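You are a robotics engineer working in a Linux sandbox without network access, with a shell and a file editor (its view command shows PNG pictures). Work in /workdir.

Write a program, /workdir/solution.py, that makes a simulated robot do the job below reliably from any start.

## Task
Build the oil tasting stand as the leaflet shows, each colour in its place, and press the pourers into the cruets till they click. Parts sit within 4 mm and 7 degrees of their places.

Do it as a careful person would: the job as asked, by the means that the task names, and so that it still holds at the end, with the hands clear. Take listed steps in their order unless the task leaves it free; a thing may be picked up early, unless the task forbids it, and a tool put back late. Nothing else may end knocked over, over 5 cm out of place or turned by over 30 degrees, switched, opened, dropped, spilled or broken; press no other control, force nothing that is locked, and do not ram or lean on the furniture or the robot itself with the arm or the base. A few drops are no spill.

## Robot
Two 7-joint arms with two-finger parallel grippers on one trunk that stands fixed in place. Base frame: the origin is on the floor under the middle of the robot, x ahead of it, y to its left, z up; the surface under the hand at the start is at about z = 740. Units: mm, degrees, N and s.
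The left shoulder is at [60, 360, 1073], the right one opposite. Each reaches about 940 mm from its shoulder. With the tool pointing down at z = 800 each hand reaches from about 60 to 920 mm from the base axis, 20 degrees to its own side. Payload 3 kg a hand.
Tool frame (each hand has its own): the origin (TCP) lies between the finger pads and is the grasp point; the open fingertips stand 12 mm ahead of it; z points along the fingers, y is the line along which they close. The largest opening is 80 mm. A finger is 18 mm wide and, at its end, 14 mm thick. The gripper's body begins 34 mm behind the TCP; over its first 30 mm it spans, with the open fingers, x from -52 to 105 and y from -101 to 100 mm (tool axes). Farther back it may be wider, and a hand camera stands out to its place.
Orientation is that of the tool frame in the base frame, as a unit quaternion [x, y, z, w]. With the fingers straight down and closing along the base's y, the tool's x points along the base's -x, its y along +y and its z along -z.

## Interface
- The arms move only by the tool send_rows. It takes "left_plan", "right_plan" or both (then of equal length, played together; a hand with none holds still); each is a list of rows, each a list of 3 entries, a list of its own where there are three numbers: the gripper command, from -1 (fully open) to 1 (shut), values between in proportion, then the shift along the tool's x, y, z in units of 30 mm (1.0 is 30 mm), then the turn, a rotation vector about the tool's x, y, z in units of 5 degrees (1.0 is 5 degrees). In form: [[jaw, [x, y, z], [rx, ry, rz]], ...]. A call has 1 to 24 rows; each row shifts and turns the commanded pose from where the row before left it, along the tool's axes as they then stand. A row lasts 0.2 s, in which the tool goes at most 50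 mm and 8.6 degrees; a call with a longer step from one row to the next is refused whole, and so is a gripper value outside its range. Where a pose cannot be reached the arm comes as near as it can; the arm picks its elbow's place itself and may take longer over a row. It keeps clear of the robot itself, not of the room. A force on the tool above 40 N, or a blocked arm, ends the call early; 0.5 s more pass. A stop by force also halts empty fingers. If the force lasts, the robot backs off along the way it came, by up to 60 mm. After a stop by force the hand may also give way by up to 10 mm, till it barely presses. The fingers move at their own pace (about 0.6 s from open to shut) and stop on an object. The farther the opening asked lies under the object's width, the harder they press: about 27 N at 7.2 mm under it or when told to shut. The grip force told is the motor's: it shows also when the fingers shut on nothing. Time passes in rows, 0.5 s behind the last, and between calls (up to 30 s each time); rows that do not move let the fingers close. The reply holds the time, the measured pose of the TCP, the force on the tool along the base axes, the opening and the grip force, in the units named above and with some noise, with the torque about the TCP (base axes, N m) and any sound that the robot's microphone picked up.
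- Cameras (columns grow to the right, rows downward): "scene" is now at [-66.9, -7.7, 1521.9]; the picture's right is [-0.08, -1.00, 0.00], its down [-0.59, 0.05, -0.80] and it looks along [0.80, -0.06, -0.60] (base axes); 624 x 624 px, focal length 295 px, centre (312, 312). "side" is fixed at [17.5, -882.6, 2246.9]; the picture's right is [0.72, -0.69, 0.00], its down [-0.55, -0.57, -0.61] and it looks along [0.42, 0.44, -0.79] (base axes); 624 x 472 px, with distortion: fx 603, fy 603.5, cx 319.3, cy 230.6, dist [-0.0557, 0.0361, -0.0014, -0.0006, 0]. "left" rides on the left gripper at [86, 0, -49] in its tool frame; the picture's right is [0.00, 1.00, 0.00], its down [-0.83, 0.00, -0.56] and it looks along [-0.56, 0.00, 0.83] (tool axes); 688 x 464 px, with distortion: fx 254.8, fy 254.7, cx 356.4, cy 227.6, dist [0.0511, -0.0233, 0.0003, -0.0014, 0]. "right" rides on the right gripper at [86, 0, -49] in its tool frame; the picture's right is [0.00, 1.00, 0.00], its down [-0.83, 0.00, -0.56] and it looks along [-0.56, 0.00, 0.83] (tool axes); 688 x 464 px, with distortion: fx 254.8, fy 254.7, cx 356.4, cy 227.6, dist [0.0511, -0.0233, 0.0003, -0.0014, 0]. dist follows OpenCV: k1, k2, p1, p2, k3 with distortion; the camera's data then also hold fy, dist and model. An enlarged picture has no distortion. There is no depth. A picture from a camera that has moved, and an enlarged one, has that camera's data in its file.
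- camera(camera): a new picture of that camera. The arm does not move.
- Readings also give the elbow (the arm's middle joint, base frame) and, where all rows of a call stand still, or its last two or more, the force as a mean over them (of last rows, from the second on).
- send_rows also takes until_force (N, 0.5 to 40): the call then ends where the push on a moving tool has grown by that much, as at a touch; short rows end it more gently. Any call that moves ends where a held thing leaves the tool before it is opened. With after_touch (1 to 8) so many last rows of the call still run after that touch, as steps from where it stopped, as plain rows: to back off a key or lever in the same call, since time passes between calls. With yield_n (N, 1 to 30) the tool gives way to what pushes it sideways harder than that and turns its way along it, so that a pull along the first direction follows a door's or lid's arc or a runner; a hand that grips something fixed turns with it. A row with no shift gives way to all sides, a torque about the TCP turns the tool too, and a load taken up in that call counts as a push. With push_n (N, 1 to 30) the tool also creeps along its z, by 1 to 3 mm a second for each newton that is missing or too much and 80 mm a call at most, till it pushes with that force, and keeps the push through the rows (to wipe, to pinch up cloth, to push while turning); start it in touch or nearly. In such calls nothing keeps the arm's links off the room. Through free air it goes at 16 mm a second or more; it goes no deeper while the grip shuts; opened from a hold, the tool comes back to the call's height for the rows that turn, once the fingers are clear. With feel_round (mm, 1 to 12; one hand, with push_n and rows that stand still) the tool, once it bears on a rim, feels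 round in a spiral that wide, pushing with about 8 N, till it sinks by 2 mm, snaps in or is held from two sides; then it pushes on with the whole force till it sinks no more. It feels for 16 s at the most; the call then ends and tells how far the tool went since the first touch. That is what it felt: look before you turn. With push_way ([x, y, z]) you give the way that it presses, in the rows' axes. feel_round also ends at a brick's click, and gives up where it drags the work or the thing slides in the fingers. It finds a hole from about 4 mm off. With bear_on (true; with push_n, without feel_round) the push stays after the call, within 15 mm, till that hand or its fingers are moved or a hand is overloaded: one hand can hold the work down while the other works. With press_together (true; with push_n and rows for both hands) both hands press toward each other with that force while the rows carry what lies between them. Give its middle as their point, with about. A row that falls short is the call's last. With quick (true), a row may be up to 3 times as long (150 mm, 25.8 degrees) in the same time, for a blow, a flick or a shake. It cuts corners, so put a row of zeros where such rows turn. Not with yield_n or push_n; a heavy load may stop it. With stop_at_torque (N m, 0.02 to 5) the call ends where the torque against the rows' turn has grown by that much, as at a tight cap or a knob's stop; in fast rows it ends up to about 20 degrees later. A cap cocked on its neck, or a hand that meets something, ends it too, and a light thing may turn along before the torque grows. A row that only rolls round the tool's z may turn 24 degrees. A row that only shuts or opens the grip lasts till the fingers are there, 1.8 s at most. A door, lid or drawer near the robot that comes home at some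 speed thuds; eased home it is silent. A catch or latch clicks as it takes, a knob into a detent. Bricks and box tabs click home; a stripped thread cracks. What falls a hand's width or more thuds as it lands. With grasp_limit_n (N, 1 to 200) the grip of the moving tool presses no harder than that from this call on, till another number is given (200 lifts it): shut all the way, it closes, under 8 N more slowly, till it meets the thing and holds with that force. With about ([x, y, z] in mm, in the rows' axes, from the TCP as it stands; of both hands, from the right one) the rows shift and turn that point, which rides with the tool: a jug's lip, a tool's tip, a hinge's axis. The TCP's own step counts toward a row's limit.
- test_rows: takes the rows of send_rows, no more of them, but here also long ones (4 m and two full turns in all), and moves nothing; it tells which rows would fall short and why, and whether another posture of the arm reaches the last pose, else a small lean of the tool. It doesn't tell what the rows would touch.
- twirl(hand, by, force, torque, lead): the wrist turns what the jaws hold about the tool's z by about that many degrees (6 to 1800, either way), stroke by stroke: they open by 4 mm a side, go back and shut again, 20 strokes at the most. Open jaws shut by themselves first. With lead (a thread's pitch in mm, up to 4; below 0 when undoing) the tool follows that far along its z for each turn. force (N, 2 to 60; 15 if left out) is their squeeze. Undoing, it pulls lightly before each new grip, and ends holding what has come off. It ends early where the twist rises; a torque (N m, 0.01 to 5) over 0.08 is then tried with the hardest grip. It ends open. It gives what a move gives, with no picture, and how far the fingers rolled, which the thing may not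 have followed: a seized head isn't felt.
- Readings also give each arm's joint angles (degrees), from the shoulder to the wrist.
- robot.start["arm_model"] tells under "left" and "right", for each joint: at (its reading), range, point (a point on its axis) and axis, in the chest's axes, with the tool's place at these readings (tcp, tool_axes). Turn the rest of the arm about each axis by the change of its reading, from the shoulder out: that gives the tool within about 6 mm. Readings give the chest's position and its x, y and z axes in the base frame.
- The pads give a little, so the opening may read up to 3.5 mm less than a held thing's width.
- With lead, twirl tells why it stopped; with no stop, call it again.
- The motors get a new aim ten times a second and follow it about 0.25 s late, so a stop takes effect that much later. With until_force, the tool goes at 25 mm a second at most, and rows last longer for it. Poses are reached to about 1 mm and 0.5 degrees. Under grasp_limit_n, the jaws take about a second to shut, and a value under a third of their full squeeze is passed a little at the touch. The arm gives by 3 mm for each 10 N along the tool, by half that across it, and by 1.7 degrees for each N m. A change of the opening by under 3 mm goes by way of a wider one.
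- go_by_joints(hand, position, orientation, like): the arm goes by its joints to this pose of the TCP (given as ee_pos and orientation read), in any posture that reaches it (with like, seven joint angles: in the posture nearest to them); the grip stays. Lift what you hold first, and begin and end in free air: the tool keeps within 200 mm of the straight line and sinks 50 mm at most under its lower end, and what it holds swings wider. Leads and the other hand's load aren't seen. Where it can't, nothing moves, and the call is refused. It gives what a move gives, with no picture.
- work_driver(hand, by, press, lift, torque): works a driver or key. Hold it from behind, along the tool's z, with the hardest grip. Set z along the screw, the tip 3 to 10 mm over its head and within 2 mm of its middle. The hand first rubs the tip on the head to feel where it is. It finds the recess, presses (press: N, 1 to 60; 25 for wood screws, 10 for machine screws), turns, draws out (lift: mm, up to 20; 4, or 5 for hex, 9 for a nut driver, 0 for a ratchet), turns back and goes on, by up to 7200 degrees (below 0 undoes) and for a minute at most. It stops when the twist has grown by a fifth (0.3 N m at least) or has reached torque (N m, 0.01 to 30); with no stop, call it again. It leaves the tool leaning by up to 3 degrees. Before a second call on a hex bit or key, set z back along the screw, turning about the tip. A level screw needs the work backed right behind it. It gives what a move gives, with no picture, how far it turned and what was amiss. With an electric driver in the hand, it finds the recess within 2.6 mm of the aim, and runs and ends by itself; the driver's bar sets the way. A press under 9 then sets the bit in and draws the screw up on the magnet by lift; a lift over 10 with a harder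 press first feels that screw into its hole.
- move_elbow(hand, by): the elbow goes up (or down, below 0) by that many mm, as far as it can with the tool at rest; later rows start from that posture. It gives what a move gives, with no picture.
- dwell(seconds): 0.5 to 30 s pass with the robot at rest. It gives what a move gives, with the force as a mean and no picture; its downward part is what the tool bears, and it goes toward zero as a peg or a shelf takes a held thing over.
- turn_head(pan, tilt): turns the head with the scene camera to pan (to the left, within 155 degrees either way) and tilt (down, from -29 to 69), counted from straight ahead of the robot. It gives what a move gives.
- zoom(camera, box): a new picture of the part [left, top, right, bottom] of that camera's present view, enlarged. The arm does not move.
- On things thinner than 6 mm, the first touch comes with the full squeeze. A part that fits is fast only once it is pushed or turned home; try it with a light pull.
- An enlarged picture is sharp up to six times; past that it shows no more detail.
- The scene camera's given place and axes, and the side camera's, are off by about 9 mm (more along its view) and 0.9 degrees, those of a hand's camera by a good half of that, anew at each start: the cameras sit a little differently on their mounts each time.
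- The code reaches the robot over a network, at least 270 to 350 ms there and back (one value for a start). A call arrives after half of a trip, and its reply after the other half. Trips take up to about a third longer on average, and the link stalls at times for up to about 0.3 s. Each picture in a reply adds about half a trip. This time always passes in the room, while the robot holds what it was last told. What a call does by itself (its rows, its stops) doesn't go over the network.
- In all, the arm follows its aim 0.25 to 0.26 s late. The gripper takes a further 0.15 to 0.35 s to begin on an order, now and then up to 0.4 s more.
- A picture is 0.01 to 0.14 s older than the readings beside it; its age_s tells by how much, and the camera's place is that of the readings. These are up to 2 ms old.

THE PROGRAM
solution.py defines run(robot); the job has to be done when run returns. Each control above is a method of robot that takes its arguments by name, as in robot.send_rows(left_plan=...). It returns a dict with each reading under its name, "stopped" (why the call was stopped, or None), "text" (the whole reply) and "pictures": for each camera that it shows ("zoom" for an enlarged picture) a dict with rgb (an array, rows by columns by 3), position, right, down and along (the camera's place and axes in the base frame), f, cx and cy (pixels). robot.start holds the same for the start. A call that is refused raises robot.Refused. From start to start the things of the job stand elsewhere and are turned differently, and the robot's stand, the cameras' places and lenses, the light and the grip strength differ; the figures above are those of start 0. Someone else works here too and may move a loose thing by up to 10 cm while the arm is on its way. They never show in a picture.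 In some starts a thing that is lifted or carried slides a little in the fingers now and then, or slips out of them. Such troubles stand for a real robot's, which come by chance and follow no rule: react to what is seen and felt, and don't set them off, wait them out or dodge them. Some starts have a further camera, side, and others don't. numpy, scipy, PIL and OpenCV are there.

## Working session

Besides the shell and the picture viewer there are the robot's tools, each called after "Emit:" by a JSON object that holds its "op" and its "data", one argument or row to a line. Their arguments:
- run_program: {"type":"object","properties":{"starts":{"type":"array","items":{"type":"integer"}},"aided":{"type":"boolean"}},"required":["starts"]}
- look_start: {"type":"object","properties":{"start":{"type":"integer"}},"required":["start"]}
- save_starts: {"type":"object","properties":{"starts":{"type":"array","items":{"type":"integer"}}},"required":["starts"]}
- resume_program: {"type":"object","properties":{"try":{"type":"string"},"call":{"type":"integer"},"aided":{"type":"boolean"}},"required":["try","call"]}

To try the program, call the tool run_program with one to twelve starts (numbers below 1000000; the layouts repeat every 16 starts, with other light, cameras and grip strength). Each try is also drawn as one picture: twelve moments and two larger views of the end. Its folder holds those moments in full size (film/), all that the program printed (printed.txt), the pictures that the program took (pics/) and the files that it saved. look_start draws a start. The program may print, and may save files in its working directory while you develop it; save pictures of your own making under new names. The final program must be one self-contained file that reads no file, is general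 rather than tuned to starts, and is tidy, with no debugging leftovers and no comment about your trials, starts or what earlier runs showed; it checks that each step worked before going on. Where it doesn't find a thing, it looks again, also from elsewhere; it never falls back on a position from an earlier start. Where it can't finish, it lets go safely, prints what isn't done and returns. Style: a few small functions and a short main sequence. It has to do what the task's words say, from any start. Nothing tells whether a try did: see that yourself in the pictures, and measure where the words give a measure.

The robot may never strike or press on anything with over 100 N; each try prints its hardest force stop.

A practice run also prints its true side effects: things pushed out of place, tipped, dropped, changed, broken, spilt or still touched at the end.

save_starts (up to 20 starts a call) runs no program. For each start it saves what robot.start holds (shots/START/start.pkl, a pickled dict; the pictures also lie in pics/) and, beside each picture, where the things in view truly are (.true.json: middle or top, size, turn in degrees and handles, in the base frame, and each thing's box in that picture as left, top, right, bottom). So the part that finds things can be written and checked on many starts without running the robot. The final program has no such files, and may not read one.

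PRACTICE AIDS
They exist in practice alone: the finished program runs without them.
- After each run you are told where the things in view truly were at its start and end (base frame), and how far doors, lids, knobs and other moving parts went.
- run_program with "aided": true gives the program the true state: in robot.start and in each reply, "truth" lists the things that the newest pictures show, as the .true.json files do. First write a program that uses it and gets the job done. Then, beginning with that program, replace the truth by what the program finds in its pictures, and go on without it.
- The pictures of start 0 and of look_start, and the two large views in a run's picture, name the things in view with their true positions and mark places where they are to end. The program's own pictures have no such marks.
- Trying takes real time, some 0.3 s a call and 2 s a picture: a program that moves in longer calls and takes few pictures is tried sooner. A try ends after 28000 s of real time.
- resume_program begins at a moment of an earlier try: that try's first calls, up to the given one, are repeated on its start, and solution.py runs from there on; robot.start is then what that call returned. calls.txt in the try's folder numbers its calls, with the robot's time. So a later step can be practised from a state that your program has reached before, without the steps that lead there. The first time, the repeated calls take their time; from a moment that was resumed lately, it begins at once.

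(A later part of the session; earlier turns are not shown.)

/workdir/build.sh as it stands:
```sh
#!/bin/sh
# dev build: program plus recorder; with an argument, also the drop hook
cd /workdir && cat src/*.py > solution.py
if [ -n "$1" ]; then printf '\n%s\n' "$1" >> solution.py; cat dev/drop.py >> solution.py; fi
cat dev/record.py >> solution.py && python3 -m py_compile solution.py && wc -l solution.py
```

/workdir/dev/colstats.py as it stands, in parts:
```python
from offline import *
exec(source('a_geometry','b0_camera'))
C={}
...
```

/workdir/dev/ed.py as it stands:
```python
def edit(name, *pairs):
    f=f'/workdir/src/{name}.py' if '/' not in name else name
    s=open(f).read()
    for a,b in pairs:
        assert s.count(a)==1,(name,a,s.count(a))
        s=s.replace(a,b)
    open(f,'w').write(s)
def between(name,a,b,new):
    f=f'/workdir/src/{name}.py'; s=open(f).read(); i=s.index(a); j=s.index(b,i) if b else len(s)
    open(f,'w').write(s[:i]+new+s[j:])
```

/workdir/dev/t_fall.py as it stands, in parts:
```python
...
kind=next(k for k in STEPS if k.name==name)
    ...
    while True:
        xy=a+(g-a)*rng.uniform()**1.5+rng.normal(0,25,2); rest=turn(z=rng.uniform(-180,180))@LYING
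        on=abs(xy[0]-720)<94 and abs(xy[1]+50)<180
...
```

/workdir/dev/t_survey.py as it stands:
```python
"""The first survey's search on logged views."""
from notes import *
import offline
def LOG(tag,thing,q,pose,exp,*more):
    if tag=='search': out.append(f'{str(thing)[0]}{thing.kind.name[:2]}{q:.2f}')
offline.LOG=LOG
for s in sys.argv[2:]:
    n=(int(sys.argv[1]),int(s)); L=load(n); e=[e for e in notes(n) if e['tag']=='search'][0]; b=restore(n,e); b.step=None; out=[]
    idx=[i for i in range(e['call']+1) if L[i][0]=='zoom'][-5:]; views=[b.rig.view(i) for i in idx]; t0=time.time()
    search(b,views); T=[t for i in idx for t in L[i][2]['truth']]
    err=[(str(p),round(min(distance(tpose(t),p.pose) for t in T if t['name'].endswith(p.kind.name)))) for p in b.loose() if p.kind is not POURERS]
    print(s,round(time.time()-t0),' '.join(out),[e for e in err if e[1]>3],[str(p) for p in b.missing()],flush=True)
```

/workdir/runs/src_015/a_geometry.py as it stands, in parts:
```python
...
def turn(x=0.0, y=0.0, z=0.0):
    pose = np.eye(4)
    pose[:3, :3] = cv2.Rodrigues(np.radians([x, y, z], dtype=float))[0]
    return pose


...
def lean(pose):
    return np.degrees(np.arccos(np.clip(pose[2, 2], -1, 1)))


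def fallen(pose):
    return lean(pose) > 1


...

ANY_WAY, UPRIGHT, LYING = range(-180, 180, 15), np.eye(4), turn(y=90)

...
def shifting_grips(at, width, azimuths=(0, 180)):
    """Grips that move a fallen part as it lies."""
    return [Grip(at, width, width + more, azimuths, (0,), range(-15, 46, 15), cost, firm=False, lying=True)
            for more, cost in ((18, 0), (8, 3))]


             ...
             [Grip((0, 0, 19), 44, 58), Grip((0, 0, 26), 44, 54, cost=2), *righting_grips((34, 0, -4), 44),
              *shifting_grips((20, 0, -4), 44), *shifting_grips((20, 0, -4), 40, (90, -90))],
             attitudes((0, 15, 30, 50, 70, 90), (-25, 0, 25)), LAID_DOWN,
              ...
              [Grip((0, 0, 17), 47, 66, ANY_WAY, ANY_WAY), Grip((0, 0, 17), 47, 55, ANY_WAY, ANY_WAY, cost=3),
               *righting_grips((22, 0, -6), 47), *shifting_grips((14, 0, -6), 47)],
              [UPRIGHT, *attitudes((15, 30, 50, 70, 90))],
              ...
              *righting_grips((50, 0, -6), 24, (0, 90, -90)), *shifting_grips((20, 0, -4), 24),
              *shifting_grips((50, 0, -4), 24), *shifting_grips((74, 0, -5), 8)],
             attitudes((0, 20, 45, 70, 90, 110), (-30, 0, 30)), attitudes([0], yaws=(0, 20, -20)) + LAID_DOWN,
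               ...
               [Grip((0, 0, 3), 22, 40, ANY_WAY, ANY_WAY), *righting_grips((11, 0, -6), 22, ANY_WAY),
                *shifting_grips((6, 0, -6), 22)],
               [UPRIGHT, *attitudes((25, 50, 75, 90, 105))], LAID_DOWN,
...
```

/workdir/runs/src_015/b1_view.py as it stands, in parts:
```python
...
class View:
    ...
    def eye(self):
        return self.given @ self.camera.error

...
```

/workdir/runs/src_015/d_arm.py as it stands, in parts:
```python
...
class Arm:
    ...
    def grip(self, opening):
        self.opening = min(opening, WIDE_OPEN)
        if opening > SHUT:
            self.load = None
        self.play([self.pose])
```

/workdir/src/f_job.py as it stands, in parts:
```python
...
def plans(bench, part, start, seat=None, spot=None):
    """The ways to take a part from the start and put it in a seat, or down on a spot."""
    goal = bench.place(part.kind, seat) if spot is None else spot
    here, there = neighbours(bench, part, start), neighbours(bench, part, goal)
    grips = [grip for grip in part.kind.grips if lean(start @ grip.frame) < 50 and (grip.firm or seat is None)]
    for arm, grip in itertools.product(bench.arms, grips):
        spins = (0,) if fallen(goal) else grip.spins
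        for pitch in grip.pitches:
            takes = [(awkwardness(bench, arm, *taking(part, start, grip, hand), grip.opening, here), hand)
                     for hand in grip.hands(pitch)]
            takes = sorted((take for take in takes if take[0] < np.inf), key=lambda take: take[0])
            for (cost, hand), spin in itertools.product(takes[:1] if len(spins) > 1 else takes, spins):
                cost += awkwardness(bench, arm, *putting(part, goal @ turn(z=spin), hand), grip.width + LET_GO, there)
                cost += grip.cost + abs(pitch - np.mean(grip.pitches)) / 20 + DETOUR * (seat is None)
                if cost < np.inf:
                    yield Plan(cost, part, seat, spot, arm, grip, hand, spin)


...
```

```bash
cd /workdir/dev && pkill -f t_fall; python3 - <<'EOF'
from ed import *
edit('a_geometry',
 ('range(-15, 46, 15), cost, firm=False','range(-30, 61, 15), cost, firm=False'),
 ('ANY_WAY, UPRIGHT, LYING = range(-180, 180, 15), np.eye(4), turn(y=90)','ANY_WAY, END_TO_END, UPRIGHT, LYING = range(-180, 180, 15), (90, -90), np.eye(4), turn(y=90)'),
 ('*shifting_grips((20, 0, -4), 40, (90, -90))]','*shifting_grips((20, 0, -4), 40, END_TO_END)]'),
 ('*shifting_grips((14, 0, -6), 47)],','*shifting_grips((14, 0, -6), 47),\n               *shifting_grips((14, 0, -6), 30, END_TO_END)],'),
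 ('*shifting_grips((50, 0, -4), 24), *shifting_grips((74, 0, -5), 8)],','*shifting_grips((50, 0, -4), 24), *shifting_grips((74, 0, -5), 8),\n              *shifting_grips((32, 0, 5), 64, END_TO_END)],'),
 ('''                *shifting_grips((6, 0, -6), 22)],''','''                *shifting_grips((6, 0, -5), 22, (0, 180, 30, -30, 150, -150)), *shifting_grips((25, 0, -4), 8),
                *shifting_grips((-11, 0, -4), 12), *shifting_grips((16, 0, -5), 58, END_TO_END)],'''))
edit('f_job',
 ('''    grips = [grip for grip in part.kind.grips if lean(start @ grip.frame) < 50 and (grip.firm or seat is None)]
''','''    grips = [grip for grip in part.kind.grips
             if lean(start @ grip.frame) < 50 and (grip.firm or (seat is None and grip.lying == fallen(goal)))]
'''))
edit('/workdir/dev/t_fall.py',("xy=a+(g-a)*rng.uniform()**1.5+rng.normal(0,25,2);","u=np.clip(rng.uniform(-2,3),0,1); xy=a+(g-a)*u+rng.normal(0,35+20*u,2);"))
EOF
cd /workdir; export OMP_NUM_THREADS=1 OPENBLAS_NUM_THREADS=1
(timeout 420 python3 dev/t_fall.py pourer 40 1 > v/f1.txt 2>&1 &) ; timeout 420 python3 dev/t_fall.py post 30 2 > v/f2.txt 2>&1; sed 's/ (other)/o/g; s/TROUBLE no .*/T/' v/f1.txt v/f2.txt | cut -c1-200
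```

```text
OK  19 L7 seat1 at[712. 225.] h166 table: [Nonel[727. 222.][ 726.  257. -180.   90.] c19 az76>90 p0>0 g10 z816] [1l[726. 257.] c15 az-180>0 p25>65 g1 SIDE z936]
BAD 2 L1 seat1 at[792.  20.] h10 board:o T
OK  8 L13 seat2 at[614. 147.] h33 table: [Noner[601. 138.][554. 243.  -0.  90.] c11 az33>0 p45>45 g7 z816] [2l[554. 243.] c5 az0>0 p20>70 g1 z936]
BAD 4 L12 seat2 at[806. -85.] h-10 board:oo T
OK  4 L9 seat2 at[601. 227.] h-142 table: [Nonel[613. 237.][554. 237.  -0.  90.] c16 az38>-180 p45>45 g7 SIDE z816] [2l[554. 237.] c5 az0>0 p20>70 g1 SIDE z936]
BAD 2 L5 seat1 at[802. -48.] h125 board:o T
OK  8 L12 seat3 at[ 765. -270.] h45 table: [Noner[ 754. -281.][ 697. -343.  -30.   90.] c15 az-105>-180 p15>15 g3 z816] [3r[ 697. -343.] c7 az-30>-15 p20>70 g1 SIDE z936]
OK  0 L12 seat1 at[634. 291.] h126 table: [1l[643. 278.] c7 az126>0 p20>70 g1 SIDE z936]
OK  3 L3 seat1 at[710. 224.] h-8 table:o [Nonel[694. 226.][694. 261.  -0.  90.] c16 az82>90 p15>15 g10 z816] [0l[694. 261.] c6 az0>0 p20>70 g1 z936]
OK  24 L12 seat3 at[819. 196.] h105 table: [Nonel[823. 181.][ 830.  251. -180.   90.] c11 az15>90 p0>0 g9 z816] [3l[830. 251.] c11 az-180>0 p20>70 g1 SIDE z916]
BAD 1 L8 seat1 at[867. -75.] h-76 table:o T
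OK  0 L5 seat0 at[679. 255.] h14 table: [0l[664. 251.] c6 az14>0 p20>70 g1 z936]
BAD 0 L8 seat0 at[741. 150.] h165 table: T
BAD 0 L4 seat0 at[705. 167.] h121 table: T
OK  2 L9 seat3 at[770. 240.] h-90 table: [Nonel[770. 256.][730. 256.  -0.  90.] c16 az90>-180 p0>0 g5 z816] [3l[730. 256.] c6 az0>0 p20>70 g1 SIDE z936]
OK  1 L8 seat2 at[552. 239.] h50 table: [2l[542. 227.] c6 az50>0 p20>70 g1 z936]
BAD 7 L1 seat3 at[721. 220.] h-167 table:ooo T
BAD 0 L8 seat0 at[752. 153.] h153 table: T
BAD 2 L2 seat1 at[767. 147.] h168 table:o T
OK  3 L0 seat1 at[691. 217.] h-82 table: [Nonel[688. 232.][624. 267.  -0.  90.] c14 az98>-180 p15>15 g7 z816] [1l[624. 267.] c5 az0>0 p20>70 g1 SIDE z936]
BAD 4 L11 seat2 at[814. -36.] h75 board:oo T
BAD 4 L4 seat2 at[805.  33.] h19 board:oo T
BAD 0 L5 seat0 at[741. 225.] h12 table: T
BAD 4 L10 seat2 at[811. -14.] h100 board:oo T
OK  2 L0 seat0 at[668. 237.] h38 table: [Nonel[655. 227.][624. 262.  -0.  90.] c7 az38>0 p15>15 g5 z816] [0l[624. 262.] c6 az0>0 p20>70 g1 z936]
BAD 2 L0 seat1 at[797.  11.] h-99 board:o T
OK  1 L11 seat3 at[817. 253.] h103 table: [3l[821. 238.] c7 az103>0 p20>70 g1 z936]
BAD 4 L6 seat2 at[807.  29.] h149 board:oo T
OK  2 L1 seat1 at[648. 234.] h54 table: [Nonel[638. 222.][624. 257.  -0.  90.] c14 az84>30 p0>0 g3 z816] [1l[624. 257.] c5 az0>0 p20>70 g1 z936]
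BAD 4 L13 seat2 at[858. -85.] h-166 table:oo T
OK  0 L13 seat1 at[ 738. -163.] h-81 board: [1r[ 732. -122.] c17 az-81>0 p25>65 g3 z844]
OK  2 L3 seat0 at[766.  17.] h61 board: [Nonel[746. -19.][570. -19.  -0.   0.] c13 az61>0 p20>70 g2 z865] [0l[570. -19.] c1 az0>0 p25>25 g0 z871]
OK  0 L15 seat1 at[ 661. -289.] h-107 table: [1r[ 673. -249.] c11 az-107>0 p25>65 g2 z838]
OK  5 L7 seat0 at[796. 118.] h-34 board: [Nonel[761. 141.][ 606.  127. -150.   90.] c15 az146>30 p0>0 g6 SIDE z842] [0r[606. 127.] c9 az-150>0 p30>60 g2 SIDE z838]
BAD 10 L9 seat0 at[ 912. -331.] h143 table: T
OK  8 L5 seat0 at[ 806. -354.] h43 table: [Noner[ 776. -383.][ 606. -362. -150.   90.] c20 az-47>120 p45>45 g10 SIDE z987] [0r[ 606. -362.] c6 az-150>0 p30>60 g2 SIDE z858]
OK  1 L10 seat0 at[756.  65.] h42 board: [Nonel[724.  37.][570.  37.  -0.   0.] c13 az42>0 p20>70 g2 z865] [0l[570.  37.] c1 az0>0 p25>25 g0 z871]
BAD 0 L3 seat0 at[ 883. -299.] h102 table: T
OK  8 L1 seat1 at[792. -71.] h23 board: [Noner[753. -87.][ 606. -276. -150.   90.] c10 az23>-150 p15>15 g6 SIDE z842] [1r[ 606. -276.] c6 az-150>0 p30>60 g2 SIDE z838]
BAD 0 L15 seat0 at[848. 148.] h-88 table: T
OK  7 L1 seat0 at[761. -14.] h171 board: [Noner[803. -21.][ 606.    0. -150.   90.] c7 az-9>30 p15>15 g6 z842] [0r[606.   0.] c8 az-150>0 p30>60 g2 SIDE z858]
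OK  1 L6 seat0 at[723. 101.] h21 board: [Nonel[684.  86.][570.  86.  -0.   0.] c12 az21>0 p20>70 g2 z865] [0l[570.  86.] c1 az0>0 p25>25 g0 z871]
BAD 0 L1 seat0 at[ 897. -262.] h-142 table: T
OK  5 L9 seat1 at[ 780. -255.] h32 table: [Noner[ 744. -277.][ 606. -291. -150.   90.] c17 az32>-150 p15>15 g5 SIDE z818] [1r[ 606. -291.] c6 az-150>0 p30>60 g2 SIDE z838]
BAD 0 L8 seat0 at[ 856. -314.] h76 table: T
OK  6 L1 seat0 at[743.  92.] h-28 board: [Nonel[706. 112.][ 606.  133. -150.   90.] c13 az152>30 p0>0 g8 SIDE z842] [0r[606. 133.] c9 az-150>0 p30>60 g2 SIDE z838]
OK  7 L7 seat1 at[ 813. -178.] h85 board: [Noner[ 810. -220.][ 822. -290. -180.   90.] c11 az-95>0 p0>0 g6 z842] [1r[ 822. -290.] c15 az-180>0 p25>65 g2 SIDE z938]
OK  6 L6 seat0 at[762.  93.] h82 board: [Nonel[756.  51.][ 606.   72. -150.   90.] c18 az82>-150 p15>15 g8 SIDE z842] [0r[606.  72.] c9 az-150>0 p30>60 g2 SIDE z858]
OK  2 L8 seat0 at[746.  67.] h-78 board: [Noner[737. 108.][570. 108.  -0.   0.] c16 az-78>0 p20>70 g3 z845] [0l[570. 108.] c1 az0>0 p25>25 g0 z856]
BAD 2 L3 seat1 at[816. 247.] h108 table:o T
OK  4 L10 seat0 at[ 765. -338.] h62 table: [Noner[ 745. -375.][ 606. -354. -150.   90.] c15 az152>-60 p0>0 g10 SIDE z818] [0r[ 606. -354.] c6 az-150>0 p30>60 g2 SIDE z858]
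OK  2 L14 seat0 at[ 757. -316.] h-126 table: [Noner[ 782. -282.][ 780. -282.   20.    0.] c12 az-126>20 p20>70 g2 SIDE z938] [0r[ 780. -282.] c2 az20>0 p50>50 g0 z911]
OK  12 L8 seat1 at[809. 112.] h-84 board: [Nonel[804. 153.][ 606.  139. -150.   90.] c15 az96>30 p0>0 g6 z842] [1r[606. 139.] c8 az-150>0 p30>60 g2 SIDE z858]
BAD 11 L1 seat0 at[ 862. -273.] h-115 table: T
BAD 10 L15 seat0 at[ 819. -314.] h92 table: T
OK  0 L9 seat1 at[ 685. -226.] h-64 board: [1r[ 666. -189.] c3 az-64>0 p30>60 g2 z844]
OK  2 L4 seat0 at[784.  15.] h-100 board: [Noner[792.  57.][570.  57.  -0.   0.] c11 az-100>0 p20>70 g2 z865] [0l[570.  57.] c1 az0>0 p25>25 g0 z871]
BAD 0 L6 seat0 at[ 813. -329.] h-142 table: T
OK  6 L6 seat1 at[ 760. -191.] h82 board: [Noner[ 755. -233.][ 606. -282. -150.   90.] c9 az-98>30 p15>15 g4 SIDE z842] [1r[ 606. -282.] c6 az-150>0 p30>60 g2 SIDE z838]
OK  5 L13 seat0 at[752.  75.] h80 board: [Nonel[744.  33.][ 606.   54. -150.   90.] c18 az80>-150 p15>15 g8 SIDE z842] [0r[606.  54.] c9 az-150>0 p30>60 g2 SIDE z858]
```

```bash
cd /workdir; export OMP_NUM_THREADS=1 OPENBLAS_NUM_THREADS=1; rm -f v/a.png; python3 dev/notes.py "
ims=[]
for n,k in (((15,307),1),((15,301),0),((15,306),3)):
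  E=[e for e in notes(n) if e['tag']=='pre' and 'pourer' in e['name'] and load(n)[e['call']][0]=='zoom' and load(n)[e['call']][1]['camera']=='left']
  for e in (E[min(k,len(E)-1)],E[-1]):
    b=restore(n,e); v=b.rig.view(e['call'])
    im=draw(v,[(t.shape,t.pose) for t in b.fixtures if t.shape is POURERS.rack]); ims.append(im)
sheet(ims,3,.9)
"
```

```text
(no output)
```

View /workdir/v/a.png

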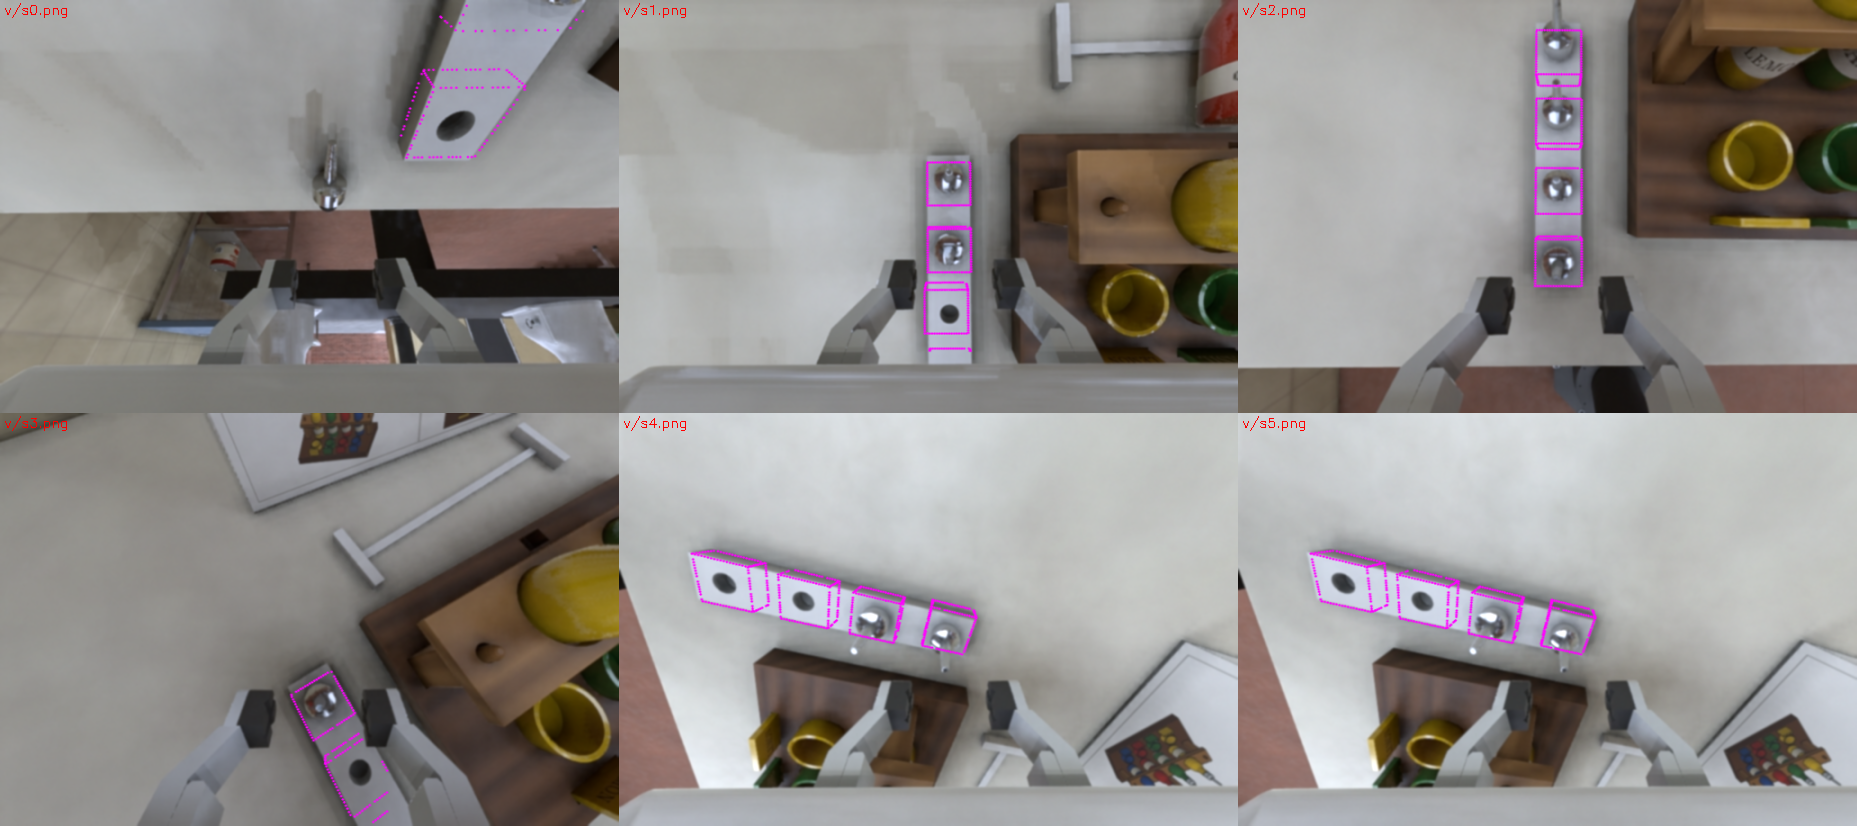

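```bash
cd /workdir; export OMP_NUM_THREADS=1 OPENBLAS_NUM_THREADS=1; (python3 dev/t_survey.py 13 128 129 130 133 > v/f1.txt 2>&1 &); python3 dev/t_survey.py 13 135 142 200 201 | cut -c1-220; python3 dev/t_plan.py 3 9 | cut -c1-300; cut -c1-220 v/f1.txt; ./build.sh
```

```text
135 44 ssi0.68 ora0.81 ycr0.62 gdi0.68 gti0.66 bcr0.54 gcr0.53 ydi0.67 bdi0.67 rdi0.65 bti0.62 spo0.57 spo0.56 spo0.52 spo0.52 rti0.57 opo0.72 opo0.71 yti0.48 rcr0.50 [] []
142 46 ssi0.60 gcr0.60 bcr0.54 ycr0.53 rti0.62 bdi0.64 rcr0.48 spo0.59 spo0.59 spo0.57 spo0.45 opo0.70 opo0.48 gdi0.59 ora0.62 ydi0.51 yti0.31 bti0.67 rdi0.46 gti0.43 [('red tile', 5), ('blue tile', 9), ('green dish', 4)
200 44 ssi0.69 ora0.78 rcr0.59 gcr0.56 gdi0.70 rti0.67 rdi0.67 bcr0.52 bdi0.66 bti0.64 gti0.64 ydi0.63 opo0.71 opo0.64 spo0.60 spo0.57 spo0.56 spo0.49 ycr0.44 yti0.51 [] []
201 42 ssi0.67 opo0.72 opo0.60 ydi0.73 ora0.76 ycr0.58 gdi0.69 rti0.68 rcr0.55 bcr0.54 bti0.65 gti0.64 bdi0.66 gcr0.51 yti0.64 rdi0.64 spo0.57 spo0.54 spo0.54 spo0.53 [] []
3 26  til: dis: pos: rai: cru: pou: sig:
9 29  til: dis: [Noner[ 810. -374.][ 780. -374.   -0.    0.] c9 az-15>-30 p55>55 g0 z841] pos: rai: cru: pou: sig:
128 43 ssi0.67 opo0.77 opo0.60 ora0.79 ycr0.56 gti0.68 bdi0.70 ydi0.69 rdi0.69 rti0.67 gdi0.69 bti0.64 yti0.62 gcr0.46 bcr0.46 spo0.53 spo0.52 spo0.51 spo0.36 rcr0.34 [('green cruet', 4)] []
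129 43 ssi0.67 opo0.72 opo0.66 ycr0.61 ora0.77 gcr0.57 gdi0.71 rti0.69 rcr0.56 bcr0.55 bti0.65 gti0.63 ydi0.64 bdi0.64 rdi0.64 spo0.59 spo0.58 spo0.56 spo0.51 yti0.59 [] []
130 39 ssi0.66 opo0.69 opo0.65 ora0.75 gti0.67 ycr0.53 rcr0.53 bcr0.53 gcr0.52 rti0.62 bti0.62 bdi0.64 gdi0.63 spo0.60 spo0.56 spo0.52 spo0.49 ydi0.61 rdi0.59 yti0.49 [] []
133 47 ssi0.59 ycr0.54 rcr0.51 bcr0.47 opo0.54 opo0.35 spo0.56 spo0.52 spo0.50 spo0.45 gcr0.44 bdi0.58 ora0.59 rti0.52 yti0.51 rdi0.49 bti0.47 gti0.40 gdi0.46 ydi0.45 [('yellow tile', 17), ('green tile', 19), ('blue tile
1512 solution.py
```

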